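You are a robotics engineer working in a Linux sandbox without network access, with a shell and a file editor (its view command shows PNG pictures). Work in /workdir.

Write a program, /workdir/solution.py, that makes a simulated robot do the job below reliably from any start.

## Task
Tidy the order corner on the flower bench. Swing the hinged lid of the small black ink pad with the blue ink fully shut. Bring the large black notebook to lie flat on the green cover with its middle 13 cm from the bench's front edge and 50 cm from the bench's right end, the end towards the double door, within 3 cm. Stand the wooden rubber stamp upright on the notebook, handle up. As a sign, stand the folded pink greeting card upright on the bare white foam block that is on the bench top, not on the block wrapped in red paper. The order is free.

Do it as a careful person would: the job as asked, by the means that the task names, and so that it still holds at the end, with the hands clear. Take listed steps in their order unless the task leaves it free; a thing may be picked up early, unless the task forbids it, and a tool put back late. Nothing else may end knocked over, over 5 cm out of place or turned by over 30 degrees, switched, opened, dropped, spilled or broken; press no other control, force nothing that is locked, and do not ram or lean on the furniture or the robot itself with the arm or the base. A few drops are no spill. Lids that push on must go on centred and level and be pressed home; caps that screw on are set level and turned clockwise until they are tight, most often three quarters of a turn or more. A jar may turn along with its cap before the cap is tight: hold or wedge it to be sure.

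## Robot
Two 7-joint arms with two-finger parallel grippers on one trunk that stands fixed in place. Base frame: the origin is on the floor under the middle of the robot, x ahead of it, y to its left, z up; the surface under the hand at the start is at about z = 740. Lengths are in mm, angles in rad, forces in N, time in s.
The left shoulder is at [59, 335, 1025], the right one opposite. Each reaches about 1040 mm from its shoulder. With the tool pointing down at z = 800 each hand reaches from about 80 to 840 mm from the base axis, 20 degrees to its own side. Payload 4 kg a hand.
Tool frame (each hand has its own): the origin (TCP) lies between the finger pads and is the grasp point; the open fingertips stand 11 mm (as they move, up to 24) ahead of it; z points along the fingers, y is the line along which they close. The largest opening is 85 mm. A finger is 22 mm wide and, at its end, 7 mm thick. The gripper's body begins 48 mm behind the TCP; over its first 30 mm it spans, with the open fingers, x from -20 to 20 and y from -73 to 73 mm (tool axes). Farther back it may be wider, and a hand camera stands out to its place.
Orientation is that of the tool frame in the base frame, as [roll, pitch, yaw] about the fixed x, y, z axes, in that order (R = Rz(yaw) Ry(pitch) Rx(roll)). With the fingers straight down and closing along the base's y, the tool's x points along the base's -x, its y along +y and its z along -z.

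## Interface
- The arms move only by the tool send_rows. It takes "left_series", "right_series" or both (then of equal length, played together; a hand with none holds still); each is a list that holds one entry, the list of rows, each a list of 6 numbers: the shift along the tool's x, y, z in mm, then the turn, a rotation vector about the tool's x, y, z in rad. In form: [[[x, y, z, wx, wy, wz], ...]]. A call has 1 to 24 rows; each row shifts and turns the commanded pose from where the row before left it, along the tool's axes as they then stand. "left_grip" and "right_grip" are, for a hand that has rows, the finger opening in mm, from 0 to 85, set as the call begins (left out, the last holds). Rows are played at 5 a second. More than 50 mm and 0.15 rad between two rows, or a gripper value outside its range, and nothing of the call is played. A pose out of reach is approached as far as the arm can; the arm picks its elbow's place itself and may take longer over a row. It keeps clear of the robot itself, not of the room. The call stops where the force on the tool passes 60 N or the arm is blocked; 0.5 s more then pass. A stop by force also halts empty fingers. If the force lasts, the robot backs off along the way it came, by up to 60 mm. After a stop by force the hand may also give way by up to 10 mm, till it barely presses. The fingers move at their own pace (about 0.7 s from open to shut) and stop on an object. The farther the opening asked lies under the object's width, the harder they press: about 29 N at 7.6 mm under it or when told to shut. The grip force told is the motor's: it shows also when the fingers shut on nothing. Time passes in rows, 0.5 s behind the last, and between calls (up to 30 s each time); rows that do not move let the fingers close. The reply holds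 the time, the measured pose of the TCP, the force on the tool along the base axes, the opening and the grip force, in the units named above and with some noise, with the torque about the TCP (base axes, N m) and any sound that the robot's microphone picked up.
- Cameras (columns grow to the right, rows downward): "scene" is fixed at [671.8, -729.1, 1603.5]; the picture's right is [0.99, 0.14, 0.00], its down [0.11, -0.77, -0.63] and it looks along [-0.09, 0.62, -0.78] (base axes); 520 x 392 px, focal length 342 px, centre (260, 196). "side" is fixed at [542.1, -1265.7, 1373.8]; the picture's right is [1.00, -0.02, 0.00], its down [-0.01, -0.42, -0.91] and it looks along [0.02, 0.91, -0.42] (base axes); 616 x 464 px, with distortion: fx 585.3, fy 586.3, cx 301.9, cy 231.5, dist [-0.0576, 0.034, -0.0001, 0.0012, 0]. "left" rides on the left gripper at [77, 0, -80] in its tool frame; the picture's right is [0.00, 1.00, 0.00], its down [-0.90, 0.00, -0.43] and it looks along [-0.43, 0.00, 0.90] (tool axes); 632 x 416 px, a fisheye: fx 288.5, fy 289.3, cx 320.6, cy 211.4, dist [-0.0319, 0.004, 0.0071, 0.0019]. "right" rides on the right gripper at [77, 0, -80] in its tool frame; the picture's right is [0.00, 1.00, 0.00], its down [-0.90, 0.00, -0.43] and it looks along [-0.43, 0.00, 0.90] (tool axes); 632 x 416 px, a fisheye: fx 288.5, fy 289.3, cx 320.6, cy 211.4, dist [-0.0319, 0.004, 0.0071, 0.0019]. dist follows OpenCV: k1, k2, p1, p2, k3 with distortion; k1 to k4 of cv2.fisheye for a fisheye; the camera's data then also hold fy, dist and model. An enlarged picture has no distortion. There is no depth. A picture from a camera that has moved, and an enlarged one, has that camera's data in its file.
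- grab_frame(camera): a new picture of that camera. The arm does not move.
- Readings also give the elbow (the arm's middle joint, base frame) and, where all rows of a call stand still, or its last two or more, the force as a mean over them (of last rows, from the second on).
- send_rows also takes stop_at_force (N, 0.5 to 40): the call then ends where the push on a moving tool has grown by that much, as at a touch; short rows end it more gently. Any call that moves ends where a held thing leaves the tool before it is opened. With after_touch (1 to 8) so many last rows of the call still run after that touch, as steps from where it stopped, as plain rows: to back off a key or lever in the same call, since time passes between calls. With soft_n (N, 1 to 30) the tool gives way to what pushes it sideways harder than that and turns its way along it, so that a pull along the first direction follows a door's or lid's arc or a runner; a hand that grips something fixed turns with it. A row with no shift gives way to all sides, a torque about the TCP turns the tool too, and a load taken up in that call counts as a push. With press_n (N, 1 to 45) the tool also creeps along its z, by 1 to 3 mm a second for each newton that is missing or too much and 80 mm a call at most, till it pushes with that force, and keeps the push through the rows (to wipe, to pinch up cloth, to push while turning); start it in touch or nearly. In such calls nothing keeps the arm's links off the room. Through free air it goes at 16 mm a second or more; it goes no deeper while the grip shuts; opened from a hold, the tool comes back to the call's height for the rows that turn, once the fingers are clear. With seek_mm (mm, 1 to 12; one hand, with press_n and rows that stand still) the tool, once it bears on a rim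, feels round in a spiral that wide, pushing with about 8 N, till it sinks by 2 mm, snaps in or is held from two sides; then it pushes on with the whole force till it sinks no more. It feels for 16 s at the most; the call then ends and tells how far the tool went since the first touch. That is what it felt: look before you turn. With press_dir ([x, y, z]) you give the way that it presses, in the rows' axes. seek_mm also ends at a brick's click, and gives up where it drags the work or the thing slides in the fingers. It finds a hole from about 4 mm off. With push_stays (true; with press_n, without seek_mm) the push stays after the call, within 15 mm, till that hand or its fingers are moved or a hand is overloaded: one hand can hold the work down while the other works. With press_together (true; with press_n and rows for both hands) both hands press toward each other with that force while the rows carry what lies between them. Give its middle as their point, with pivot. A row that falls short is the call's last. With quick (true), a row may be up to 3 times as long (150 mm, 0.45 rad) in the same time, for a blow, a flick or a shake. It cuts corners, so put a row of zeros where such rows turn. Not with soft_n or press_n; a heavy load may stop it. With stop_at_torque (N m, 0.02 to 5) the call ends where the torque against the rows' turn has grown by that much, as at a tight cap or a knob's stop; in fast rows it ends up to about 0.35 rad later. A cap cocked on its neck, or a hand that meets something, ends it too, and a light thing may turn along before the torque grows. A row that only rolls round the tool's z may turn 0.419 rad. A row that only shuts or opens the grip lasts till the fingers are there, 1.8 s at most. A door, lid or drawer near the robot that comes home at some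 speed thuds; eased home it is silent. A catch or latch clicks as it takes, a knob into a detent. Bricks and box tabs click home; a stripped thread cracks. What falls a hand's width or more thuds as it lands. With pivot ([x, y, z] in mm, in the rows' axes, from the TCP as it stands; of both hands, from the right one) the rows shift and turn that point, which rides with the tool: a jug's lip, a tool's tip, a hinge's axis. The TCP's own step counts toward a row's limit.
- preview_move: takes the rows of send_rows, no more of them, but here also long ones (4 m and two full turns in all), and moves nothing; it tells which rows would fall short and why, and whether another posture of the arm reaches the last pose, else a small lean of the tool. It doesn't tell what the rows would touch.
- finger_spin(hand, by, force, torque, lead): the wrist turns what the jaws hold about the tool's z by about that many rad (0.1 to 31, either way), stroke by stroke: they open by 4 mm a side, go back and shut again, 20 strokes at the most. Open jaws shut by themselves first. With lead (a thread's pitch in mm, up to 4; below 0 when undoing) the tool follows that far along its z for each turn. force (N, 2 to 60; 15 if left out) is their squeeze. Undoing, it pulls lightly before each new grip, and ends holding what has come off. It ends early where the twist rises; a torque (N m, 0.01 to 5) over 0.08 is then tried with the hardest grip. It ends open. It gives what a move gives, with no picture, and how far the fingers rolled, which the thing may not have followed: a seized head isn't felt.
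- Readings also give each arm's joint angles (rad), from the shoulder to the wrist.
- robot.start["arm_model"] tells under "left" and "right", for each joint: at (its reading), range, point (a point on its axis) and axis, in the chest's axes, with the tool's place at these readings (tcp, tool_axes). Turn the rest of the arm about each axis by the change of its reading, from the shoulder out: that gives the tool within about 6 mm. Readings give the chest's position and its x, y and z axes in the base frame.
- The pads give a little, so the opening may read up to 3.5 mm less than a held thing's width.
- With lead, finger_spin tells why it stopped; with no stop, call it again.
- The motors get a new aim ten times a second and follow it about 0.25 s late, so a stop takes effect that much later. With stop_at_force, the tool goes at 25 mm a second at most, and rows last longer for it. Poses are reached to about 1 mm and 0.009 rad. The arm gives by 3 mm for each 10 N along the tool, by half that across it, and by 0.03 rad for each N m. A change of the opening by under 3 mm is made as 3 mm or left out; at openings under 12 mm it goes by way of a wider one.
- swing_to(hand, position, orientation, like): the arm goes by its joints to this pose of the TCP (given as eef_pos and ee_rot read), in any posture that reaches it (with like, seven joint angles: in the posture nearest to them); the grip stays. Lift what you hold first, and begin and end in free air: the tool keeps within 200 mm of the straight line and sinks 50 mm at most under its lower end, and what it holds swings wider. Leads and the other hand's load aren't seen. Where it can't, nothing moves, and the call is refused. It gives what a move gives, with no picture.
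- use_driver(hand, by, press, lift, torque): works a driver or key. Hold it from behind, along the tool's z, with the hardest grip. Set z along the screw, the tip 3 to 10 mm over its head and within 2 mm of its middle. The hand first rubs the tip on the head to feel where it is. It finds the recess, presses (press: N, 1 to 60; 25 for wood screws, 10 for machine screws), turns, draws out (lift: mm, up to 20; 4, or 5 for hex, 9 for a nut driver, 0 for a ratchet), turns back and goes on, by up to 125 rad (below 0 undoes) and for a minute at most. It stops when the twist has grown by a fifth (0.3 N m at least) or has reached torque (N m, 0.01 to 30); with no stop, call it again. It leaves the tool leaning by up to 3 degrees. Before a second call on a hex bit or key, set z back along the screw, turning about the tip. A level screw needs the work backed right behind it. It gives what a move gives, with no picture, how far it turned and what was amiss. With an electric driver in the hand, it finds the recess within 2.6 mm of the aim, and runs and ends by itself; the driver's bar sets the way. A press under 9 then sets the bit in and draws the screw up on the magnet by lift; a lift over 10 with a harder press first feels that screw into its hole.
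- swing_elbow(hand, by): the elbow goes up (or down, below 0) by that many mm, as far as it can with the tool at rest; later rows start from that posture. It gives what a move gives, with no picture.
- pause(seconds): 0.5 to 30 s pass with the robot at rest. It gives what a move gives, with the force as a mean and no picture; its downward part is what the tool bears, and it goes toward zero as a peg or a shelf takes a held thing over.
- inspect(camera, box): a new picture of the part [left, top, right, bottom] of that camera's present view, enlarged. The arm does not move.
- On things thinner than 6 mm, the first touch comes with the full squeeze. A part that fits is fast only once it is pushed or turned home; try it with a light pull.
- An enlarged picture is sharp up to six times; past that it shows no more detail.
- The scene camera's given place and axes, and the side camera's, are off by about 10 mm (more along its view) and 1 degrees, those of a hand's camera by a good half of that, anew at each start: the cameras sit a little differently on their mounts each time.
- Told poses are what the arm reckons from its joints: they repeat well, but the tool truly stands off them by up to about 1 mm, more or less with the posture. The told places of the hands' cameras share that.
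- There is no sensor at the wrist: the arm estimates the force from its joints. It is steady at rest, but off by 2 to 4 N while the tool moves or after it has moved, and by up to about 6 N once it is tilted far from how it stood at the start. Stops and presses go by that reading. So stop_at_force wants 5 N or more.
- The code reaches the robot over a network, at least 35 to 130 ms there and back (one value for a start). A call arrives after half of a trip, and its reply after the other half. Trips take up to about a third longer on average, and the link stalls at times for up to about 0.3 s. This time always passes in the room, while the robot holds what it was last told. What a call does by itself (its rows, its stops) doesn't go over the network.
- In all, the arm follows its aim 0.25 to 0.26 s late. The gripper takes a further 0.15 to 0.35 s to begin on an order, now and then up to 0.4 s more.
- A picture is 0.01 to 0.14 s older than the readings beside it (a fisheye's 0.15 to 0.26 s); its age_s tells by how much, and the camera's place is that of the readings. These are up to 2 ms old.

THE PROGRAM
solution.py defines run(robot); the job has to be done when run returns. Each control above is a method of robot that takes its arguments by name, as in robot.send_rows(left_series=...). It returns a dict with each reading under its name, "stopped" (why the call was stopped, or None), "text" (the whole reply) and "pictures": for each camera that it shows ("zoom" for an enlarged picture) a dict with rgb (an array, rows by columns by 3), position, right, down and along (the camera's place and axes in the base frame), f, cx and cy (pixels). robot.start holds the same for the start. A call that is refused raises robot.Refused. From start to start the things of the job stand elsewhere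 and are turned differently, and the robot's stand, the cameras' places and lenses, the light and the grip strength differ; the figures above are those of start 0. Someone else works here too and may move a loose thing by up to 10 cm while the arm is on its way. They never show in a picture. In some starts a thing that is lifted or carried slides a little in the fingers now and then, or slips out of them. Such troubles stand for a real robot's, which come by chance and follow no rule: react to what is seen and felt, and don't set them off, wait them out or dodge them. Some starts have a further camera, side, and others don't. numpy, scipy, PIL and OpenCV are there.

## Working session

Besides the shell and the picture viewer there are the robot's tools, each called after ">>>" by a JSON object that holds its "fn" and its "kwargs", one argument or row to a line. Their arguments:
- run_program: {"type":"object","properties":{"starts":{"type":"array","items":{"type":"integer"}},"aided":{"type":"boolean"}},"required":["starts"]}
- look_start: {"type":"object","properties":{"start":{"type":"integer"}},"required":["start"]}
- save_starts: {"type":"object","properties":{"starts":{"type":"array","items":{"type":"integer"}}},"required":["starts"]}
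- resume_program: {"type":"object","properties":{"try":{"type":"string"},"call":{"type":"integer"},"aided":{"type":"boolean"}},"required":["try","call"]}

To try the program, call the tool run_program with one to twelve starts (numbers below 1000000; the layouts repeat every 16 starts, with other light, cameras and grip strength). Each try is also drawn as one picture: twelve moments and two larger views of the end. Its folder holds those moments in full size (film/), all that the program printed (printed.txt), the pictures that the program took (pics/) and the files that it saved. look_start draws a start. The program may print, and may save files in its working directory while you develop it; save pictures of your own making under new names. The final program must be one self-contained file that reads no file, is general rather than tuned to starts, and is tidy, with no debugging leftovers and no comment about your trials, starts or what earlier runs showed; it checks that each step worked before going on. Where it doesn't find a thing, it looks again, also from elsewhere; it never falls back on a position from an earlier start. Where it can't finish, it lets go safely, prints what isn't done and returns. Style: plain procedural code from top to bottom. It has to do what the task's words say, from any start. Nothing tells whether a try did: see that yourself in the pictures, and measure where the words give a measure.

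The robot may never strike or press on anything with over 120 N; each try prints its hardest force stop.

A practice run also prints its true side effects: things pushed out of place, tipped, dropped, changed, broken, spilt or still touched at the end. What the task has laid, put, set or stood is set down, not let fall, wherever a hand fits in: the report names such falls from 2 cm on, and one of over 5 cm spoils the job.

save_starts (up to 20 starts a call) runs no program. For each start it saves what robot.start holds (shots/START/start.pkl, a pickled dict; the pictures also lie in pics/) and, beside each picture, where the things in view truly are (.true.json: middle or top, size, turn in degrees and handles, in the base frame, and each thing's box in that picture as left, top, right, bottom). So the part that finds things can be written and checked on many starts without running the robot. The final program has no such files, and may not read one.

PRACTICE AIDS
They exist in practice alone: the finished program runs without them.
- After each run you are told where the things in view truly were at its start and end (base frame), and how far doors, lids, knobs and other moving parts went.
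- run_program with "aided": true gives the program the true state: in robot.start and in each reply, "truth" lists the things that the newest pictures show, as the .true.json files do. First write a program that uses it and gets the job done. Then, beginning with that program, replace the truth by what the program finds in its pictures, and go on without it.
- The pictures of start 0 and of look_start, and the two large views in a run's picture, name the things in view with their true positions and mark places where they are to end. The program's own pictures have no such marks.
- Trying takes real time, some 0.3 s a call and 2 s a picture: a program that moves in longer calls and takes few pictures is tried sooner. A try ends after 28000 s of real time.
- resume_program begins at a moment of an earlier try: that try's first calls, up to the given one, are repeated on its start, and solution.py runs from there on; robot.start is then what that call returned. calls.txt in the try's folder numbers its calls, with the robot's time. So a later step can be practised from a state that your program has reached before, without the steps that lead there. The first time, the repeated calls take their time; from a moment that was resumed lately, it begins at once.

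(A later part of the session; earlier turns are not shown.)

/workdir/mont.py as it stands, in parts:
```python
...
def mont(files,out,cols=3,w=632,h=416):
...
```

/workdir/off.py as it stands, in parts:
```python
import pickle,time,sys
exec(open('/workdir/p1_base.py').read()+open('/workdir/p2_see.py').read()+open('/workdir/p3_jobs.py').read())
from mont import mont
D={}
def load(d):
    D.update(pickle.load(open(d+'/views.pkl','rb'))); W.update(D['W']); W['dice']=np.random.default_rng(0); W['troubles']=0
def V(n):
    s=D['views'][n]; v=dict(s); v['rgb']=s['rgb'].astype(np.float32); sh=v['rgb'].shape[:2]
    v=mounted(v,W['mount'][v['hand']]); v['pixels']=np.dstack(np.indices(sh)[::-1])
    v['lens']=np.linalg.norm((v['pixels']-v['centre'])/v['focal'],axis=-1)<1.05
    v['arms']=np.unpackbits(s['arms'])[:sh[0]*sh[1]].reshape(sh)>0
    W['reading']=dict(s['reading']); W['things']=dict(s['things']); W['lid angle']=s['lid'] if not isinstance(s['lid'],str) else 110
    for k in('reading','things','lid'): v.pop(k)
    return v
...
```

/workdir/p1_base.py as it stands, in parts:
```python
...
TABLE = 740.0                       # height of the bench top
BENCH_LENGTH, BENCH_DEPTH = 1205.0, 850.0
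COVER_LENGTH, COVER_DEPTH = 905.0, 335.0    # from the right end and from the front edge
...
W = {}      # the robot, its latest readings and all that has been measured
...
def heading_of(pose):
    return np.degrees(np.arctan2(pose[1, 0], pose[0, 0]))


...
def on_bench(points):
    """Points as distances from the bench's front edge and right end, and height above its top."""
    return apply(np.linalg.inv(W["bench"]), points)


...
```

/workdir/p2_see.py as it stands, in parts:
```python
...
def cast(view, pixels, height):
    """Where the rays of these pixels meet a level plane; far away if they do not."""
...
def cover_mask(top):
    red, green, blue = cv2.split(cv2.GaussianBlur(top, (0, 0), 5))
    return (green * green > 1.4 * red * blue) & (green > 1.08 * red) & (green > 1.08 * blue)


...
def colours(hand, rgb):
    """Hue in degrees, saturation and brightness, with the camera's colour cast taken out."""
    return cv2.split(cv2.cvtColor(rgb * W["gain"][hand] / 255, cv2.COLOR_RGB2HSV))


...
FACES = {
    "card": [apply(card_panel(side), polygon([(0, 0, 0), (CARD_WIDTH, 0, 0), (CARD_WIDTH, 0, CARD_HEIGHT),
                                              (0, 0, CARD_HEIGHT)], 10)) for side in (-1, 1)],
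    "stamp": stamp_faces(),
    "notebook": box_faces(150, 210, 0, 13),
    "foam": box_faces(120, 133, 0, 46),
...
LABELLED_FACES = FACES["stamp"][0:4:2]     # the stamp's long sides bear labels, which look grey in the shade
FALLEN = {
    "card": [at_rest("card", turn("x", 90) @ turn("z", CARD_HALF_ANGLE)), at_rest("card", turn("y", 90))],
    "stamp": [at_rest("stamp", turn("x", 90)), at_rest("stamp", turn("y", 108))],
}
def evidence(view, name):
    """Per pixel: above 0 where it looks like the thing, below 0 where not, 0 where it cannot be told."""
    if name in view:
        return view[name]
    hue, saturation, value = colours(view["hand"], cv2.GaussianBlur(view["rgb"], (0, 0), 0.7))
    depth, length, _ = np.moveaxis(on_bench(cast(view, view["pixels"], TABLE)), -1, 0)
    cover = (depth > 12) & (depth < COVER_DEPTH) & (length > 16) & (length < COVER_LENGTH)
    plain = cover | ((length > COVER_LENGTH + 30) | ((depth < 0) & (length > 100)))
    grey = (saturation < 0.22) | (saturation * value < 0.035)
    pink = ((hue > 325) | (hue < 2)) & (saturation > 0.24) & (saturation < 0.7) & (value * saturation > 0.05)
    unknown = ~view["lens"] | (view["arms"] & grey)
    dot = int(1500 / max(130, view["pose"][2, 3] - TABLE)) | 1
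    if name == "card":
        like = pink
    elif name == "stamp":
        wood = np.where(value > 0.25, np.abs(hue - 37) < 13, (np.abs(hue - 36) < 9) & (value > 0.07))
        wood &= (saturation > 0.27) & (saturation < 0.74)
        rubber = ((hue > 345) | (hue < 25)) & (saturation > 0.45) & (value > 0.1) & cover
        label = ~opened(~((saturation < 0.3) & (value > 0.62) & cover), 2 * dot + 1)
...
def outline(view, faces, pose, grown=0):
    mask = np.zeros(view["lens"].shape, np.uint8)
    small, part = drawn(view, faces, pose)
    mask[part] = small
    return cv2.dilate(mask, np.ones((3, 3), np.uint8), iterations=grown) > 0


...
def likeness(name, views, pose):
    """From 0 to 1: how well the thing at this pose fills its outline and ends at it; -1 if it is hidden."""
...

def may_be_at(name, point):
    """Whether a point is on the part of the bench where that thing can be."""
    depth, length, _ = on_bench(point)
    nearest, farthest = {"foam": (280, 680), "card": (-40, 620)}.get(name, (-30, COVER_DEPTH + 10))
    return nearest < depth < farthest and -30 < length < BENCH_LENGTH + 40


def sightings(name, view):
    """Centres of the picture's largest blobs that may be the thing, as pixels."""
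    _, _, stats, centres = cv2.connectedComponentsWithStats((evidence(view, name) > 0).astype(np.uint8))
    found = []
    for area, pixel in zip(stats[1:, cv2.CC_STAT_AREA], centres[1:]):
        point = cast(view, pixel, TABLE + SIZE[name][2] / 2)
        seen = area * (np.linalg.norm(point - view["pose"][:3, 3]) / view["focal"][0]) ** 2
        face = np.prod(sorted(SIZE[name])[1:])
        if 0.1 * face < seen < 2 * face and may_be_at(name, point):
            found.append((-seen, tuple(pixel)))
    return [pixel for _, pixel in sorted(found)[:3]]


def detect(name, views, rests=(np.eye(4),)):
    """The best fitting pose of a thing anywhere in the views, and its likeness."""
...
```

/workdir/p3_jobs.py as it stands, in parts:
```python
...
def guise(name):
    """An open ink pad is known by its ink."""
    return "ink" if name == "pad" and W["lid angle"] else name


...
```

View /workdir/v/a.png

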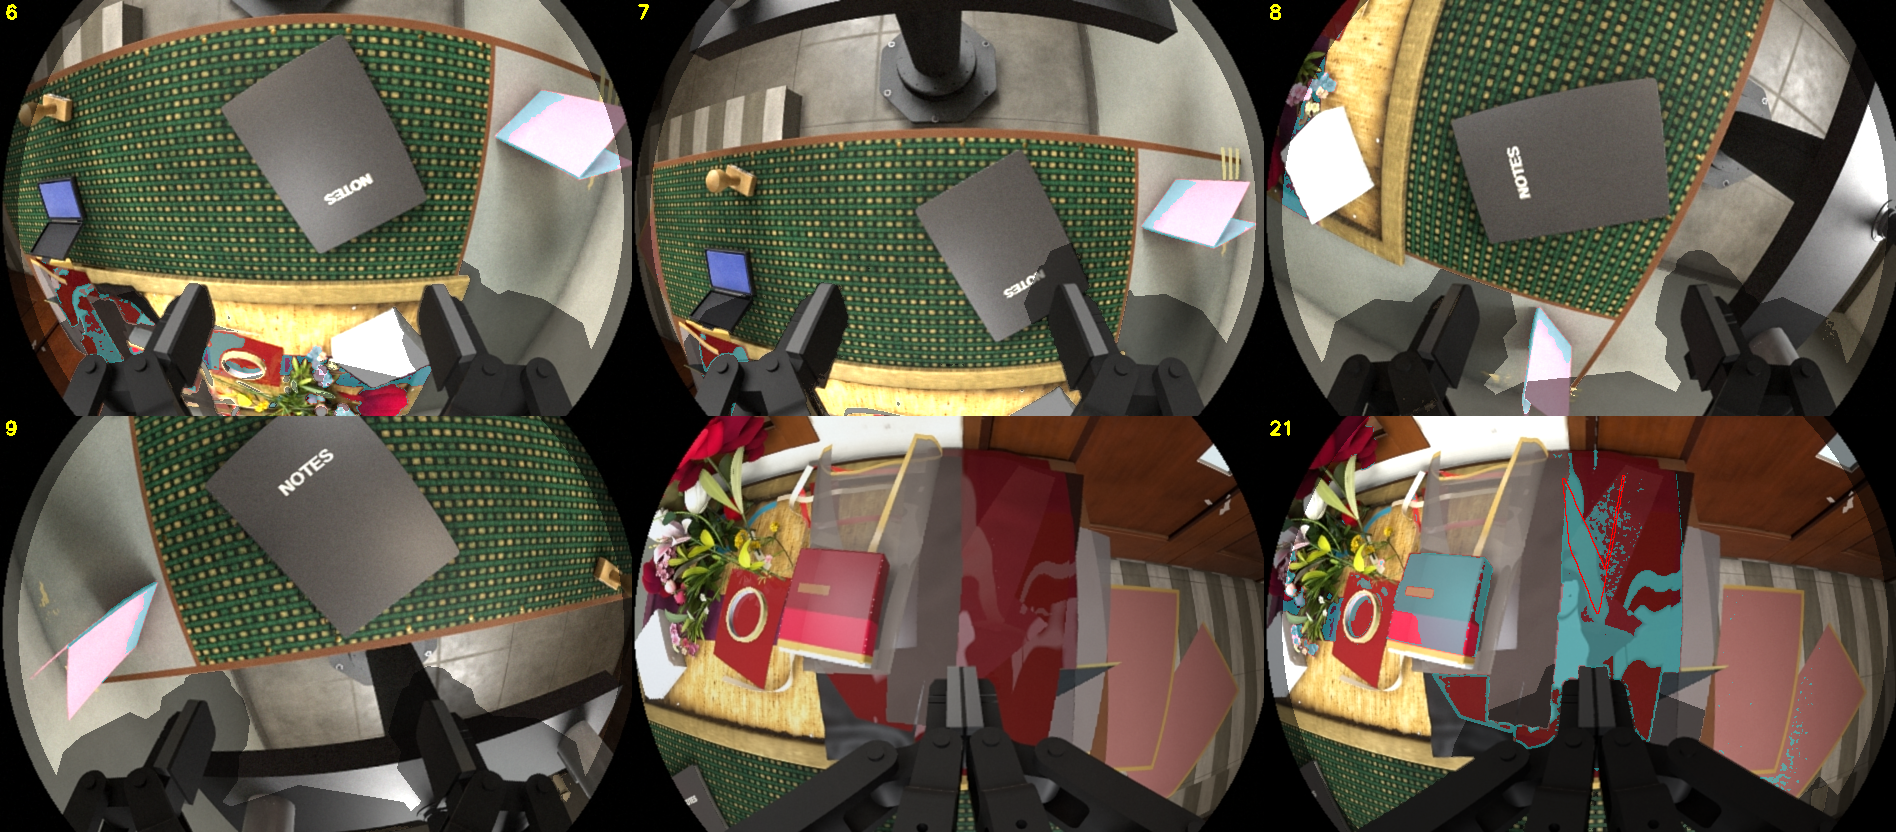

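```bash
cd /workdir && ls shots | tr '\n' ' '; ls shots/$(ls shots | head -1) shots/$(ls shots | head -1)/pics; du -sh runs shots; df -h . | tail -1
```

```text
0 1 10 11 12 13 14 15 2 3 4 5 6 7 8 9 shots/0:
pics
start.pkl

shots/0/pics:
000_left.json
000_left.png
000_left.true.json
000_right.json
000_right.png
000_right.true.json
000_scene.json
000_scene.png
000_scene.true.json
000_side.json
000_side.png
000_side.true.json
7.0G	runs
72M	shots
/dev/vda        252G  8.5G   73G  11% /
```

>>> {"fn": "save_starts", "kwargs": {
  "starts": [1000,1001,1002,1003,1004,1005,1006,1007,1008,1009,1010,1011,1012,1013,1014,1015,1016,1017,1018,1019]
}}

```text
shots/1000: start.pkl, pics/000_scene.true.json, pics/000_right.true.json, pics/000_left.true.json, pics/000_side.true.json
shots/1001: start.pkl, pics/000_scene.true.json, pics/000_right.true.json, pics/000_left.true.json, pics/000_side.true.json
shots/1002: start.pkl, pics/000_scene.true.json, pics/000_right.true.json, pics/000_left.true.json, pics/000_side.true.json
shots/1003: start.pkl, pics/000_scene.true.json, pics/000_right.true.json, pics/000_left.true.json, pics/000_side.true.json
shots/1004: start.pkl, pics/000_scene.true.json, pics/000_right.true.json, pics/000_left.true.json, pics/000_side.true.json
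shots/1005: start.pkl, pics/000_scene.true.json, pics/000_right.true.json, pics/000_left.true.json, pics/000_side.true.json
shots/1006: start.pkl, pics/000_scene.true.json, pics/000_right.true.json, pics/000_left.true.json, pics/000_side.true.json
shots/1007: start.pkl, pics/000_scene.true.json, pics/000_right.true.json, pics/000_left.true.json, pics/000_side.true.json
shots/1008: start.pkl, pics/000_scene.true.json, pics/000_right.true.json, pics/000_left.true.json, pics/000_side.true.json
shots/1009: start.pkl, pics/000_scene.true.json, pics/000_right.true.json, pics/000_left.true.json, pics/000_side.true.json
shots/1010: start.pkl, pics/000_scene.true.json, pics/000_right.true.json, pics/000_left.true.json, pics/000_side.true.json
shots/1011: start.pkl, pics/000_scene.true.json, pics/000_right.true.json, pics/000_left.true.json, pics/000_side.true.json
shots/1012: start.pkl, pics/000_scene.true.json, pics/000_right.true.json, pics/000_left.true.json, pics/000_side.true.json
shots/1013: start.pkl, pics/000_scene.true.json, pics/000_right.true.json, pics/000_left.true.json, pics/000_side.true.json
shots/1014: start.pkl, pics/000_scene.true.json, pics/000_right.true.json, pics/000_left.true.json, pics/000_side.true.json
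shots/1015: start.pkl, pics/000_scene.true.json, pics/000_right.true.json, pics/000_left.true.json, pics/000_side.true.json
shots/1016: start.pkl, pics/000_scene.true.json, pics/000_right.true.json, pics/000_left.true.json, pics/000_side.true.json
shots/1017: start.pkl, pics/000_scene.true.json, pics/000_right.true.json, pics/000_left.true.json, pics/000_side.true.json
shots/1018: start.pkl, pics/000_scene.true.json, pics/000_right.true.json, pics/000_left.true.json, pics/000_side.true.json
shots/1019: start.pkl, pics/000_scene.true.json, pics/000_right.true.json, pics/000_left.true.json, pics/000_side.true.json
```

>>> {"fn": "save_starts", "kwargs": {
  "starts": [1020,1021,1022,1023,1024,1025,1026,1027,1028,1029,1030,1031,1032,1033,1034,1035,1036,1037,1038,1039]
}}

```text
shots/1020: start.pkl, pics/000_scene.true.json, pics/000_right.true.json, pics/000_left.true.json, pics/000_side.true.json
shots/1021: start.pkl, pics/000_scene.true.json, pics/000_right.true.json, pics/000_left.true.json, pics/000_side.true.json
shots/1022: start.pkl, pics/000_scene.true.json, pics/000_right.true.json, pics/000_left.true.json, pics/000_side.true.json
shots/1023: start.pkl, pics/000_scene.true.json, pics/000_right.true.json, pics/000_left.true.json, pics/000_side.true.json
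shots/1024: start.pkl, pics/000_scene.true.json, pics/000_right.true.json, pics/000_left.true.json, pics/000_side.true.json
shots/1025: start.pkl, pics/000_scene.true.json, pics/000_right.true.json, pics/000_left.true.json, pics/000_side.true.json
shots/1026: start.pkl, pics/000_scene.true.json, pics/000_right.true.json, pics/000_left.true.json, pics/000_side.true.json
shots/1027: start.pkl, pics/000_scene.true.json, pics/000_right.true.json, pics/000_left.true.json, pics/000_side.true.json
shots/1028: start.pkl, pics/000_scene.true.json, pics/000_right.true.json, pics/000_left.true.json, pics/000_side.true.json
shots/1029: start.pkl, pics/000_scene.true.json, pics/000_right.true.json, pics/000_left.true.json, pics/000_side.true.json
shots/1030: start.pkl, pics/000_scene.true.json, pics/000_right.true.json, pics/000_left.true.json, pics/000_side.true.json
shots/1031: start.pkl, pics/000_scene.true.json, pics/000_right.true.json, pics/000_left.true.json, pics/000_side.true.json
shots/1032: start.pkl, pics/000_scene.true.json, pics/000_right.true.json, pics/000_left.true.json, pics/000_side.true.json
shots/1033: start.pkl, pics/000_scene.true.json, pics/000_right.true.json, pics/000_left.true.json, pics/000_side.true.json
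shots/1034: start.pkl, pics/000_scene.true.json, pics/000_right.true.json, pics/000_left.true.json, pics/000_side.true.json
shots/1035: start.pkl, pics/000_scene.true.json, pics/000_right.true.json, pics/000_left.true.json, pics/000_side.true.json
shots/1036: start.pkl, pics/000_scene.true.json, pics/000_right.true.json, pics/000_left.true.json, pics/000_side.true.json
shots/1037: start.pkl, pics/000_scene.true.json, pics/000_right.true.json, pics/000_left.true.json, pics/000_side.true.json
shots/1038: start.pkl, pics/000_scene.true.json, pics/000_right.true.json, pics/000_left.true.json, pics/000_side.true.json
shots/1039: start.pkl, pics/000_scene.true.json, pics/000_right.true.json, pics/000_left.true.json, pics/000_side.true.json
```

>>> {"fn": "save_starts", "kwargs": {
  "starts": [1040,1041,1042,1043,1044,1045,1046,1047,1048,1049,1050,1051,1052,1053,1054,1055,1056,1057,1058,1059]
}}

```text
shots/1040: start.pkl, pics/000_scene.true.json, pics/000_right.true.json, pics/000_left.true.json, pics/000_side.true.json
shots/1041: start.pkl, pics/000_scene.true.json, pics/000_right.true.json, pics/000_left.true.json, pics/000_side.true.json
shots/1042: start.pkl, pics/000_scene.true.json, pics/000_right.true.json, pics/000_left.true.json, pics/000_side.true.json
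shots/1043: start.pkl, pics/000_scene.true.json, pics/000_right.true.json, pics/000_left.true.json, pics/000_side.true.json
shots/1044: start.pkl, pics/000_scene.true.json, pics/000_right.true.json, pics/000_left.true.json, pics/000_side.true.json
shots/1045: start.pkl, pics/000_scene.true.json, pics/000_right.true.json, pics/000_left.true.json, pics/000_side.true.json
shots/1046: start.pkl, pics/000_scene.true.json, pics/000_right.true.json, pics/000_left.true.json, pics/000_side.true.json
shots/1047: start.pkl, pics/000_scene.true.json, pics/000_right.true.json, pics/000_left.true.json, pics/000_side.true.json
shots/1048: start.pkl, pics/000_scene.true.json, pics/000_right.true.json, pics/000_left.true.json, pics/000_side.true.json
shots/1049: start.pkl, pics/000_scene.true.json, pics/000_right.true.json, pics/000_left.true.json, pics/000_side.true.json
shots/1050: start.pkl, pics/000_scene.true.json, pics/000_right.true.json, pics/000_left.true.json, pics/000_side.true.json
shots/1051: start.pkl, pics/000_scene.true.json, pics/000_right.true.json, pics/000_left.true.json, pics/000_side.true.json
shots/1052: start.pkl, pics/000_scene.true.json, pics/000_right.true.json, pics/000_left.true.json, pics/000_side.true.json
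shots/1053: start.pkl, pics/000_scene.true.json, pics/000_right.true.json, pics/000_left.true.json, pics/000_side.true.json
shots/1054: start.pkl, pics/000_scene.true.json, pics/000_right.true.json, pics/000_left.true.json, pics/000_side.true.json
shots/1055: start.pkl, pics/000_scene.true.json, pics/000_right.true.json, pics/000_left.true.json, pics/000_side.true.json
shots/1056: start.pkl, pics/000_scene.true.json, pics/000_right.true.json, pics/000_left.true.json, pics/000_side.true.json
shots/1057: start.pkl, pics/000_scene.true.json, pics/000_right.true.json, pics/000_left.true.json, pics/000_side.true.json
shots/1058: start.pkl, pics/000_scene.true.json, pics/000_right.true.json, pics/000_left.true.json, pics/000_side.true.json
shots/1059: start.pkl, pics/000_scene.true.json, pics/000_right.true.json, pics/000_left.true.json, pics/000_side.true.json
```

>>> {"fn": "save_starts", "kwargs": {
  "starts": [1060,1061,1062,1063,1064,1065,1066,1067,1068,1069,1070,1071,1072,1073,1074,1075,1076,1077,1078,1079]
}}

```text
shots/1060: start.pkl, pics/000_scene.true.json, pics/000_right.true.json, pics/000_left.true.json, pics/000_side.true.json
shots/1061: start.pkl, pics/000_scene.true.json, pics/000_right.true.json, pics/000_left.true.json, pics/000_side.true.json
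shots/1062: start.pkl, pics/000_scene.true.json, pics/000_right.true.json, pics/000_left.true.json, pics/000_side.true.json
shots/1063: start.pkl, pics/000_scene.true.json, pics/000_right.true.json, pics/000_left.true.json, pics/000_side.true.json
shots/1064: start.pkl, pics/000_scene.true.json, pics/000_right.true.json, pics/000_left.true.json, pics/000_side.true.json
shots/1065: start.pkl, pics/000_scene.true.json, pics/000_right.true.json, pics/000_left.true.json, pics/000_side.true.json
shots/1066: start.pkl, pics/000_scene.true.json, pics/000_right.true.json, pics/000_left.true.json, pics/000_side.true.json
shots/1067: start.pkl, pics/000_scene.true.json, pics/000_right.true.json, pics/000_left.true.json, pics/000_side.true.json
shots/1068: start.pkl, pics/000_scene.true.json, pics/000_right.true.json, pics/000_left.true.json, pics/000_side.true.json
shots/1069: start.pkl, pics/000_scene.true.json, pics/000_right.true.json, pics/000_left.true.json, pics/000_side.true.json
shots/1070: start.pkl, pics/000_scene.true.json, pics/000_right.true.json, pics/000_left.true.json, pics/000_side.true.json
shots/1071: start.pkl, pics/000_scene.true.json, pics/000_right.true.json, pics/000_left.true.json, pics/000_side.true.json
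shots/1072: start.pkl, pics/000_scene.true.json, pics/000_right.true.json, pics/000_left.true.json, pics/000_side.true.json
shots/1073: start.pkl, pics/000_scene.true.json, pics/000_right.true.json, pics/000_left.true.json, pics/000_side.true.json
shots/1074: start.pkl, pics/000_scene.true.json, pics/000_right.true.json, pics/000_left.true.json, pics/000_side.true.json
shots/1075: start.pkl, pics/000_scene.true.json, pics/000_right.true.json, pics/000_left.true.json, pics/000_side.true.json
shots/1076: start.pkl, pics/000_scene.true.json, pics/000_right.true.json, pics/000_left.true.json, pics/000_side.true.json
shots/1077: start.pkl, pics/000_scene.true.json, pics/000_right.true.json, pics/000_left.true.json, pics/000_side.true.json
shots/1078: start.pkl, pics/000_scene.true.json, pics/000_right.true.json, pics/000_left.true.json, pics/000_side.true.json
shots/1079: start.pkl, pics/000_scene.true.json, pics/000_right.true.json, pics/000_left.true.json, pics/000_side.true.json
```

```bash
cd /workdir && cat mont.py && python3 - <<'EOF'
import cv2,numpy as np,glob
rows=[]
for s in list(range(1000,1080)):
    for h in ('left','right'):
        im=cv2.imread(f'shots/{s}/pics/000_{h}.png')
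        b,g,r=cv2.split(cv2.GaussianBlur(im.astype(np.float32),(0,0),5)); m=(g*g>1.4*r*b)&(g>1.08*r)&(g>1.08*b)
        rows.append((s,h,np.median(g[m]),np.median(r[m]/g[m]),np.median(b[m]/g[m]),m.sum(),im))
a=np.array([r[2:6] for r in rows]); print(np.percentile(a,[0,5,25,50,75,95,100],axis=0).round(2))
L=sorted([r for r in rows if r[1]=='left'],key=lambda r:r[2]); from mont import mont
ims=[]
for r in L[:4]+L[-8:]:
    im=r[6].copy(); cv2.putText(im,'%d %.0f'%(r[0],r[2]),(5,25),0,0.9,(0,255,255),2); ims.append(cv2.resize(im,None,fx=.7,fy=.7,interpolation=cv2.INTER_AREA))
mont(ims,'v/a.png',4)
EOF
```

```text
import cv2,numpy as np,sys
def mont(files,out,cols=3,w=632,h=416):
    ims=[]
    for f in files:
        im=cv2.imread(f) if isinstance(f,str) else f
        s=min(w/im.shape[1],h/im.shape[0]); im=cv2.resize(im,None,fx=s,fy=s,interpolation=cv2.INTER_AREA if s<1 else cv2.INTER_CUBIC)
        c=np.zeros((h,w,3),np.uint8); c[:im.shape[0],:im.shape[1]]=im[:h,:w]
        if isinstance(f,str): cv2.putText(c,f.split('/')[-1][:-4],(5,18),0,0.55,(0,255,255),2)
        ims.append(c)
    while len(ims)%cols: ims.append(ims[0]*0)
    cv2.imwrite(out,np.vstack([np.hstack(ims[i:i+cols]) for i in range(0,len(ims),cols)]))
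if __name__=='__main__':
    mont(sys.argv[3:],sys.argv[1],int(sys.argv[2]))
[[4.454000e+01 6.400000e-01 6.200000e-01 3.609000e+04]
 [4.843000e+01 7.300000e-01 6.500000e-01 3.918475e+04]
 [5.458000e+01 7.700000e-01 6.800000e-01 4.534550e+04]
 [5.872000e+01 7.900000e-01 7.000000e-01 5.134400e+04]
 [6.657000e+01 8.100000e-01 7.100000e-01 6.123200e+04]
 [7.539000e+01 8.400000e-01 7.500000e-01 6.998040e+04]
 [8.869000e+01 8.700000e-01 7.800000e-01 7.458800e+04]]
```

View /workdir/v/a.png

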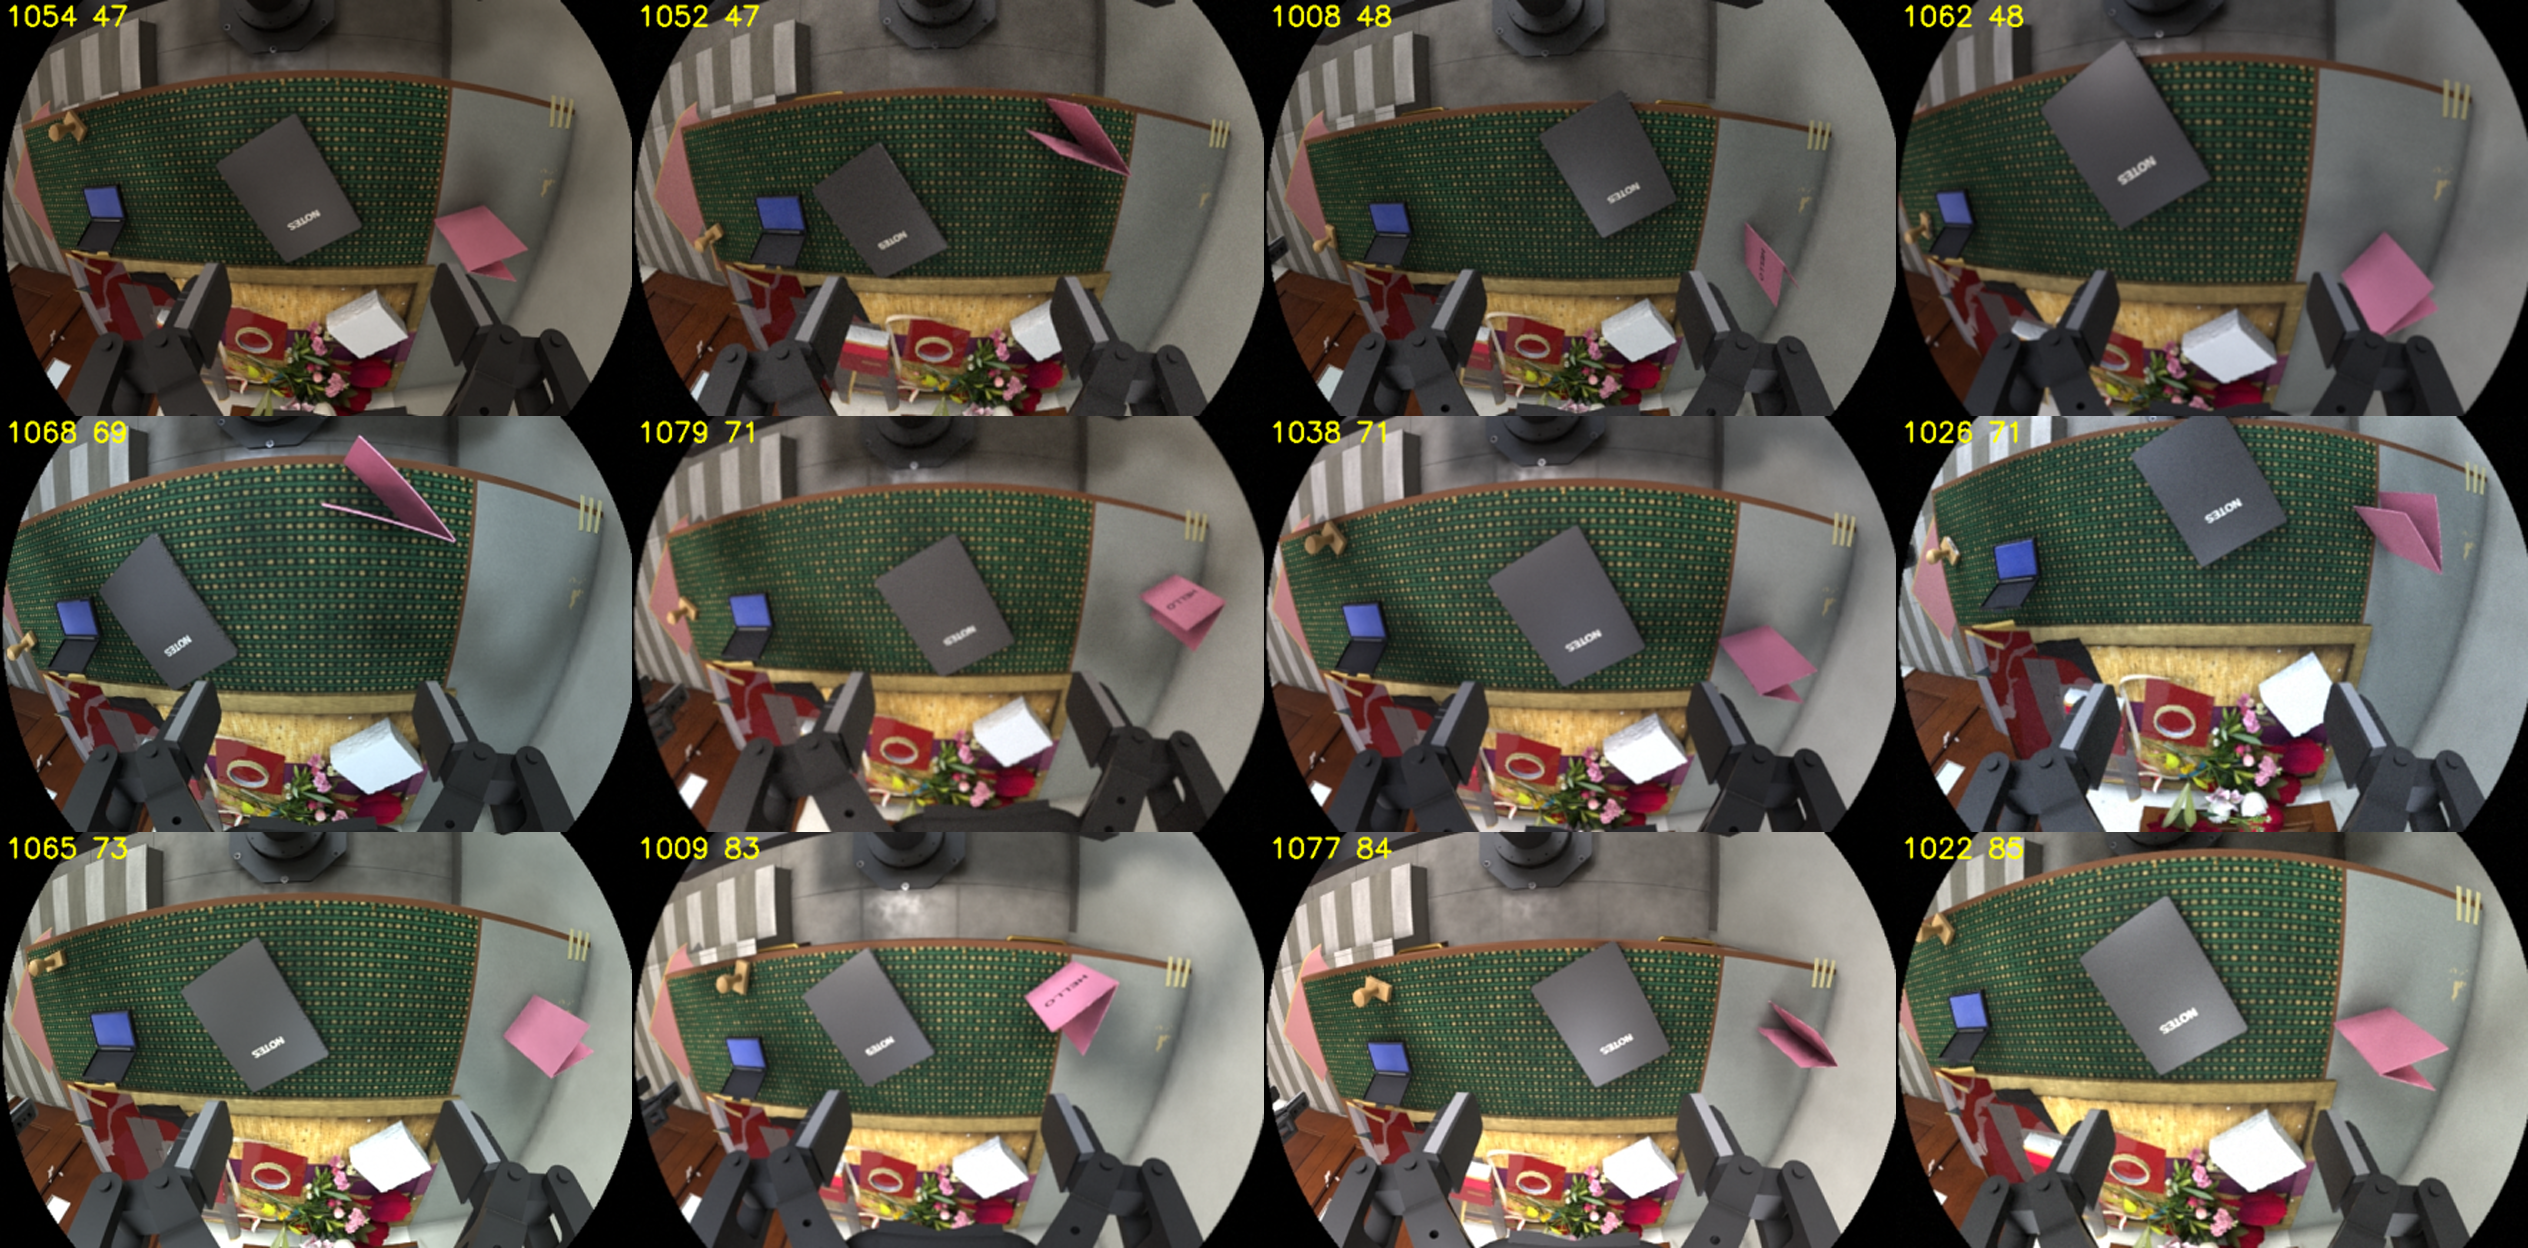

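```bash
cd /workdir && cat > t_col.py <<'EOF'
import sys,re,glob,os
exec(open('/workdir/off.py').read().split("if __name__")[0])
rows=[]
for d in sorted(glob.glob('runs/0[01][059]_*')):
    if not os.path.exists(d+'/views.pkl'): continue
    load(d)
    if len(W['gain'])<2: continue
    lev={}
    for n in range(2,12):
        s=D['views'][n]; top=s['rgb'].astype(np.float32); m=cover_mask(top); lev.setdefault(s['hand'],[]).append(np.median(cv2.blur(top[...,1],(15,15))[m]))
    C=[];P=[]
    for n,s in enumerate(D['views']):
        if n<10 or n%2: continue
        v=V(n); h,sa,va=colours(v['hand'],cv2.GaussianBlur(v['rgb'],(0,0),.7)); X=np.dstack([(h+60)%360-60,sa,va]); X[...,0]=(h+180)%360-180
        if 'card' in W['things'] and 'start200' not in d and likeness('card',[v],W['things']['card'])>0.85:
            o=cv2.erode(outline(v,FACES['card'],W['things']['card']).astype(np.uint8),np.ones((7,7)))>0; o&=~v['arms']&v['lens']; C.append(X[o&(sa>.1)&(np.abs(X[...,0]+30)<50)][::7])
        dep,ln,_=np.moveaxis(on_bench(cast(v,v['pixels'],TABLE)),-1,0)
        if np.linalg.norm(v['pose'][:2,3]-(700,300))>400: P.append(X[(dep>340)&(dep<800)&(ln>0)&(ln<450)&(evidence(v,'card')>0)][::7])
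    q=lambda A,k:np.percentile(np.concatenate(A)[:,k],[1,50,99]).round(2 if k else 0) if A else None
    print(d[5:],{h[0]:int(np.median(x)) for h,x in lev.items()},'card',q(C,0),q(C,1),q(C,2),'paper',q(P,0),q(P,2))
load('runs/015_start200')
for n,(u,w) in ((6,(560,135)),(7,(570,210)),(9,(105,240))):
    v=V(n); print(v['rgb'][w-3:w+3,u-3:u+3].mean((0,1)).round(),[c[w,u].round(2) for c in colours('left',cv2.blur(v['rgb'],(5,5)))],W['gain']['left'])
EOF
python3 t_col.py | sed 's/  */ /g'
```

```text
009_start11 {'r': 57, 'l': 59} card [-25. -16. -11.] [0.34 0.46 0.65] [0.15 0.51 0.93] paper [-11. -4. 2.] [0.21 0.48 0.8 ]
009_start12 {'r': 60, 'l': 61} card [-16. -12. -7.] [0.35 0.4 0.62] [0.23 0.5 0.72] paper [-8. -3. 2.] [0.21 0.45 0.71]
009_start13 {'r': 72, 'l': 69} card [-28. -21. -12.] [0.32 0.38 0.58] [0.17 0.59 0.96] paper [-13. -3. 2.] [0.25 0.43 0.72]
009_start14 {'r': 60, 'l': 56} card [-27. -19. -13.] [0.34 0.39 0.63] [0.11 0.5 0.86] paper [-9. -3. 2.] [0.2 0.34 0.67]
009_start15 {'r': 63, 'l': 59} card [-21. -14. -9.] [0.34 0.47 0.6 ] [0.13 0.43 0.6 ] paper [-11. -2. 2.] [0.19 0.35 0.55]
009_start16 {'r': 54, 'l': 60} card [-24. -15. -10.] [0.33 0.48 0.62] [0.25 0.46 0.71] paper [-11. -2. 2.] [0.19 0.33 0.68]
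009_start17 {'r': 59, 'l': 50} card [-22. -20. -11.] [0.34 0.43 0.62] [0.16 0.46 0.82] paper [-10. -4. 2.] [0.21 0.48 0.75]
009_start18 {'r': 69, 'l': 62} card [-20. -14. -9.] [0.37 0.41 0.69] [0.18 0.53 0.85] paper [-13. -4. 2.] [0.23 0.48 0.69]
009_start6 {'r': 68, 'l': 54} card [-27. -22. -8.] [0.36 0.38 0.59] [0.1 0.69 0.88] paper [-16. -2. 2.] [0.2 0.39 0.63]
009_start7 {'r': 65, 'l': 60} card [-27. -22. -11.] [0.32 0.39 0.59] [0.19 0.7 0.89] paper [-10. -2. 2.] [0.21 0.38 0.77]
010_start100 {'r': 75, 'l': 68} card [-24. -15. -11.] [0.32 0.4 0.64] [0.16 0.58 0.9 ] paper [-10. -3. 2.] [0.29 0.56 0.87]
010_start101 {'r': 64, 'l': 63} card [-21. -18. -11.] [0.33 0.39 0.59] [0.21 0.66 0.84] paper [-9. -2. 2.] [0.21 0.36 0.75]
010_start102 {'r': 77, 'l': 65} card [-24. -18. -13.] [0.33 0.37 0.61] [0.3 0.81 0.95] paper [-9. -2. 2.] [0.22 0.43 0.74]
010_start103 {'r': 62, 'l': 54} card [-24. -20. -13.] [0.34 0.41 0.56] [0.2 0.59 0.78] paper [-11. -4. 2.] [0.23 0.49 0.77]
010_start104 {'r': 63, 'l': 60} card [-23. -19. -10.] [0.34 0.37 0.54] [0.11 0.82 0.98] paper [-7. -2. 2.] [0.23 0.38 0.77]
010_start105 {'r': 64, 'l': 54} card [-28. -20. -9.] [0.32 0.35 0.64] [0.11 0.81 0.98] paper [-11. -4. 2.] [0.25 0.54 0.89]
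010_start106 {'r': 77, 'l': 70} card [-20. -15. -9.] [0.35 0.38 0.55] [0.11 0.82 0.99] paper [-8. -4. 2.] [0.23 0.51 0.72]
010_start107 {'r': 60, 'l': 56} card [-28. -17. -12.] [0.32 0.48 0.62] [0.19 0.47 0.74] paper [-14. -5. 2.] [0.22 0.48 0.78]
010_start108 {'r': 71, 'l': 59} card [-23. -17. -12.] [0.3 0.39 0.58] [0.28 0.61 0.87] paper [-10. -2. 2.] [0.24 0.4 0.81]
010_start109 {'r': 50, 'l': 49} card [-22. -17. -12.] [0.34 0.45 0.6 ] [0.15 0.43 0.66] paper [-12. -4. 2.] [0.2 0.36 0.71]
010_start110 {'r': 58, 'l': 54} card [-22. -19. -10.] [0.33 0.38 0.69] [0.11 0.59 0.9 ] paper [-24. -2. 2.] [0.21 0.33 0.73]
010_start111 {'r': 55, 'l': 58} card [-21. -15. -9.] [0.34 0.46 0.58] [0.18 0.46 0.74] paper [-13. -2. 2.] [0.21 0.34 0.59]
015_start200 {'r': 74, 'l': 72} card None None None paper [-13. -4. 2.] [0.25 0.42 0.93]
015_start201 {'r': 47, 'l': 55} card [-23. -21. -12.] [0.35 0.38 0.65] [0.11 0.68 0.96] paper [-13. -5. 2.] [0.19 0.42 0.7 ]
015_start202 {'r': 65, 'l': 58} card [-22. -15. -9.] [0.34 0.39 0.6 ] [0.11 0.83 1.01] paper [-8. -3. 2.] [0.24 0.53 0.84]
015_start203 {'r': 59, 'l': 65} card [-22. -15. -10.] [0.34 0.42 0.68] [0.12 0.44 0.77] paper [-9. -4. 2.] [0.18 0.4 0.61]
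015_start204 {'r': 67, 'l': 76} card [-21. -15. -10.] [0.31 0.4 0.59] [0.36 0.56 0.84] paper [-12. -4. 2.] [0.24 0.5 0.85]
015_start205 {'r': 61, 'l': 59} card [-25. -17. -11.] [0.34 0.45 0.58] [0.18 0.59 0.97] paper [-15. -4. 2.] [0.25 0.49 0.81]
015_start206 {'r': 62, 'l': 50} card [-26. -20. -12.] [0.34 0.38 0.66] [0.09 0.53 0.83] paper [-11. -3. 2.] [0.2 0.34 0.59]
015_start207 {'r': 59, 'l': 57} card [-22. -18. -11.] [0.32 0.45 0.58] [0.17 0.5 0.69] paper [-13. -2. 2.] [0.22 0.35 0.57]
015_start208 {'r': 65, 'l': 65} card [-21. -17. -11.] [0.34 0.39 0.65] [0.17 0.59 0.75] paper [-9. -4. 2.] [0.21 0.43 0.65]
015_start209 {'r': 48, 'l': 44} card [-22. -17. -9.] [0.32 0.46 0.66] [0.14 0.39 0.72] paper [-14. -1. 2.] [0.17 0.3 0.48]
015_start210 {'r': 65, 'l': 56} card [-20. -12. -10.] [0.33 0.47 0.63] [0.2 0.54 0.92] paper [-11. -3. 2.] [0.2 0.44 0.65]
[250. 202. 223.] [np.float32(308.35), np.float32(0.17), np.float32(0.95)] [0.9746598 1. 1.0669867]
[244. 194. 215.] [np.float32(310.95), np.float32(0.18), np.float32(0.93)] [0.9746598 1. 1.0669867]
[228. 182. 201.] [np.float32(311.19), np.float32(0.18), np.float32(0.87)] [0.9746598 1. 1.0669867]
```

```bash
cd /workdir && cp p2_see.py old/p2_015.py && python3 - <<'EOF'
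s=open('p2_see.py').read()
s=s.replace('''    return cv2.split(cv2.cvtColor(rgb * W["gain"][hand] / 255, cv2.COLOR_RGB2HSV))''','''    gain = W["gain"][hand]
    return cv2.split(cv2.cvtColor(np.minimum(rgb * gain / 255, gain.min()), cv2.COLOR_RGB2HSV))''')
s=s.replace('''    pink = ((hue > 325) | (hue < 2)) & (saturation > 0.24) & (saturation < 0.7) & (value * saturation > 0.05)
''','''    pale = (hue > 290) & (saturation > 0.1) & (value > 0.72)
    pink = (pale | (hue > 320) & (saturation > 0.22) & (value * saturation > 0.05)) & (hue < 357) & (saturation < 0.72)
''')
a=s.index('def may_be_at'); b=s.index('def sightings')
s=s[:a]+'''def may_be_at(name, point):
    """Whether a point is where that thing can be: on the bench's front part, or behind it and left of the paper."""
    depth, length, _ = on_bench(point)
    in_front = -40 < depth < COVER_DEPTH + 10 and -30 < length < BENCH_LENGTH + 40
    behind = 280 < depth < 650 and 520 < length < BENCH_LENGTH + 40
    return {"foam": behind, "card": in_front or behind}.get(name, in_front)


'''+s[b:]
open('p2_see.py','w').write(s)
EOF
cat > t_like.py <<'EOF'
# likeness of things at their logged poses, old code against new, over all logged views
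import sys,re,glob,os
from multiprocessing import Pool
exec(open('/workdir/off.py').read().split("if __name__")[0])
OLD=dict(globals()); exec(open(sys.argv[1]).read(),OLD); OLD['W']=W
def one(d):
    load(d); out=[]
    for l in open(d+'/trace.txt'):
        m=re.search(r'(still_there|hold_now) (\w+) \[([\d, ]+)\] (True|[01]\.)',l)
        if not m or m[2] not in sys.argv[3].split(',') or m[2]=='card' and 'start200' in d: continue
        ids=[int(x) for x in m[3].split(',')]
        if ids[-1]+1>=len(D['views']): continue
        pose=D['views'][ids[-1]+1]['things'][m[2]]
        for n in ids:
            v=V(n); g=guise(m[2]); a=OLD['likeness'](g,[dict(v)],pose); b=likeness(g,[v],pose)
            if a>0.6: out.append((g,d[5:],n,a,b))
    return out
if __name__=='__main__':
    ds=[d for r in sys.argv[2].split(',') for d in sorted(glob.glob('runs/%s_*'%r))]
    with Pool(2) as p: R=[x for o in p.map(one,ds,1) for x in o]
    for g in sorted({x[0] for x in R}):
        r=[x for x in R if x[0]==g]; A=np.array([x[3:] for x in r])
        print(g,len(r),'old',np.percentile(A[:,0],[1,5,50]).round(2),'new',np.percentile(A[:,1],[1,5,50]).round(2),'worse:',[(x[1],x[2],round(float(x[3]),2),round(float(x[4]),2)) for x in sorted(r,key=lambda x:x[4]-x[3])[:4]])
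EOF
OMP_NUM_THREADS=1 python3 t_like.py old/p2_015.py 010,014,015 card,foam,stamp,pad,notebook
python3 - <<'EOF'
exec(open('/workdir/off.py').read().split("if __name__")[0])
load('runs/015_start200'); vs=[V(n) for n in (6,7,8,9)]; W['things']={}
for name in ('foam','card'):
    p,l=detect(name,vs); print(name,l,p[:3,3].round(),heading_of(p)); W['things'][name]=p
EOF
```

```text
card 835 old [0.79 0.84 0.98] new [0.79 0.84 0.99] worse: [('015_start208', 33, 0.95, 0.92), ('010_start106', 27, 0.89, 0.86), ('010_start104', 29, 0.92, 0.9), ('015_start208', 31, 0.99, 0.97)]
foam 190 old [0.88 0.94 1.  ] new [0.88 0.93 1.  ] worse: [('015_start204', 17, 1.0, 0.99), ('015_start200', 82, 0.98, 0.97), ('015_start200', 17, 0.98, 0.98), ('015_start200', 20, 0.98, 0.97)]
ink 186 old [1. 1. 1.] new [1. 1. 1.] worse: [('010_start100', 10, 1.0, 1.0), ('010_start100', 11, 1.0, 1.0), ('010_start100', 12, 1.0, 1.0), ('010_start100', 13, 1.0, 1.0)]
notebook 422 old [0.79 0.84 0.99] new [0.79 0.84 0.99] worse: [('010_start100', 41, 1.0, 1.0), ('010_start100', 43, 0.99, 0.99), ('010_start100', 44, 0.99, 0.99), ('010_start100', 45, 0.98, 0.98)]
pad 63 old [0.85 0.87 0.95] new [0.85 0.87 0.95] worse: [('010_start100', 16, 0.93, 0.93), ('010_start100', 75, 0.82, 0.82), ('010_start101', 16, 0.94, 0.94), ('010_start101', 74, 0.95, 0.95)]
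stamp 603 old [0.62 0.71 0.97] new [0.62 0.71 0.96] worse: [('010_start106', 50, 0.97, 0.89), ('010_start106', 42, 0.99, 0.96), ('014_start106', 118, 0.88, 0.88), ('014_start106', 116, 0.92, 0.92)]
foam 0.989192625556262 [862. 229. 740.] 126.89272535495726
card 1.0 [484. 382. 740.] 118.87655334288074
```

```bash
cd /workdir && cat > t_col2.py <<'EOF'
import sys,re,glob,os
from multiprocessing import Pool
exec(open('/workdir/off.py').read().split("if __name__")[0])
def one(d):
    load(d); out=[]
    for l in open(d+'/trace.txt'):
        m=re.search(r'(still_there) (\w+) \[([\d, ]+)\] (True|[01]\.)',l)
        if not m or m[2]=='card' and 'start200' in d: continue
        ids=[int(x) for x in m[3].split(',')]
        if ids[-1]+1>=len(D['views']): continue
        pose=D['views'][ids[-1]+1]['things'][m[2]]
        for n in ids:
            v=V(n); g=guise(m[2]); X=np.dstack(colours(v['hand'],cv2.GaussianBlur(v['rgb'],(0,0),.7)))
            o=cv2.erode(outline(v,FACES[g],pose).astype(np.uint8),np.ones((7,7)))>0; o&=~v['arms']&v['lens']
            for k,p in W['things'].items():
                if k in FALLEN and k!=g and g!='stamp': o&=~outline(v,FACES[k],p,4)
            if g=='stamp': o&=~outline(v,LABELLED_FACES,pose,3)
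            if o.sum()>200: out.append((g,d[5:],n,np.percentile(X[o],[10,50,90],axis=0),(evidence(v,g)[o]>0).mean(),(evidence(v,g)[o]<0).mean()))
    return out
if __name__=='__main__':
    ds=[d for r in sys.argv[1].split(',') for d in sorted(glob.glob('runs/%s_*'%r))]
    with Pool(2) as p: R=[x for o in p.map(one,ds,1) for x in o]
    np.set_printoptions(suppress=True)
    for g in sorted({x[0] for x in R}):
        r=[x for x in R if x[0]==g]; A=np.array([x[3] for x in r])
        print(g,len(r))
        for k,c in enumerate('hsv'): print('   ',c,'p10 min %.2f | p50 %.2f..%.2f | p90 max %.2f'%(A[:,0,k].min(),A[:,1,k].min(),A[:,1,k].max(),A[:,2,k].max()))
        print('    least like:',[(x[1],x[2],round(float(x[4]),2),round(float(x[5]),2)) for x in sorted(r,key=lambda x:x[4])[:4]])
EOF
OMP_NUM_THREADS=1 python3 t_col2.py 009,010,015; python3 off.py runs/010_start106 v/a.png raw:50 stamp:50 stamp:42
```

```text
card 448
    h p10 min 332.31 | p50 333.62..351.35 | p90 max 354.01
    s p10 min 0.29 | p50 0.32..0.58 | p90 max 0.70
    v p10 min 0.06 | p50 0.18..0.94 | p90 max 0.95
    least like: [('009_start6', 27, 0.8, 0.2), ('010_start102', 27, 0.82, 0.18), ('015_start201', 27, 0.82, 0.18), ('010_start109', 27, 0.83, 0.17)]
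foam 191
    h p10 min 15.27 | p50 57.64..341.35 | p90 max 349.27
    s p10 min 0.00 | p50 0.00..0.33 | p90 max 0.57
    v p10 min 0.13 | p50 0.52..1.00 | p90 max 1.00
    least like: [('015_start206', 39, 0.12, 0.0), ('015_start209', 35, 0.26, 0.0), ('009_start17', 35, 0.26, 0.0), ('009_start15', 35, 0.26, 0.0)]
ink 198
    h p10 min 227.72 | p50 228.52..230.78 | p90 max 231.73
    s p10 min 0.59 | p50 0.63..0.69 | p90 max 0.73
    v p10 min 0.36 | p50 0.39..0.77 | p90 max 0.83
    least like: [('015_start206', 14, 1.0, 0.0), ('009_start11', 10, 1.0, 0.0), ('009_start11', 11, 1.0, 0.0), ('009_start11', 12, 1.0, 0.0)]
notebook 465
    h p10 min 3.04 | p50 12.90..349.62 | p90 max 356.43
    s p10 min 0.01 | p50 0.01..0.33 | p90 max 0.44
    v p10 min 0.13 | p50 0.19..0.54 | p90 max 0.74
    least like: [('009_start16', 60, 0.0, 0.99), ('010_start103', 47, 0.0, 1.0), ('015_start208', 63, 0.0, 0.99), ('010_start104', 47, 0.01, 0.99)]
pad 68
    h p10 min 4.91 | p50 13.90..336.04 | p90 max 353.09
    s p10 min 0.01 | p50 0.02..0.11 | p90 max 0.13
    v p10 min 0.18 | p50 0.20..0.55 | p90 max 0.68
    least like: [('010_start101', 88, 0.99, 0.01), ('009_start11', 16, 1.0, 0.0), ('009_start11', 71, 1.0, 0.0), ('009_start12', 16, 1.0, 0.0)]
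stamp 283
    h p10 min 26.52 | p50 27.75..39.37 | p90 max 49.05
    s p10 min 0.31 | p50 0.42..0.59 | p90 max 0.66
    v p10 min 0.15 | p50 0.21..0.94 | p90 max 0.97
    least like: [('015_start200', 70, 0.9, 0.0), ('010_start106', 50, 0.92, 0.08), ('015_start206', 55, 0.93, 0.07), ('009_start7', 58, 0.94, 0.0)]
stamp:50 0.89
stamp:42 0.96
```

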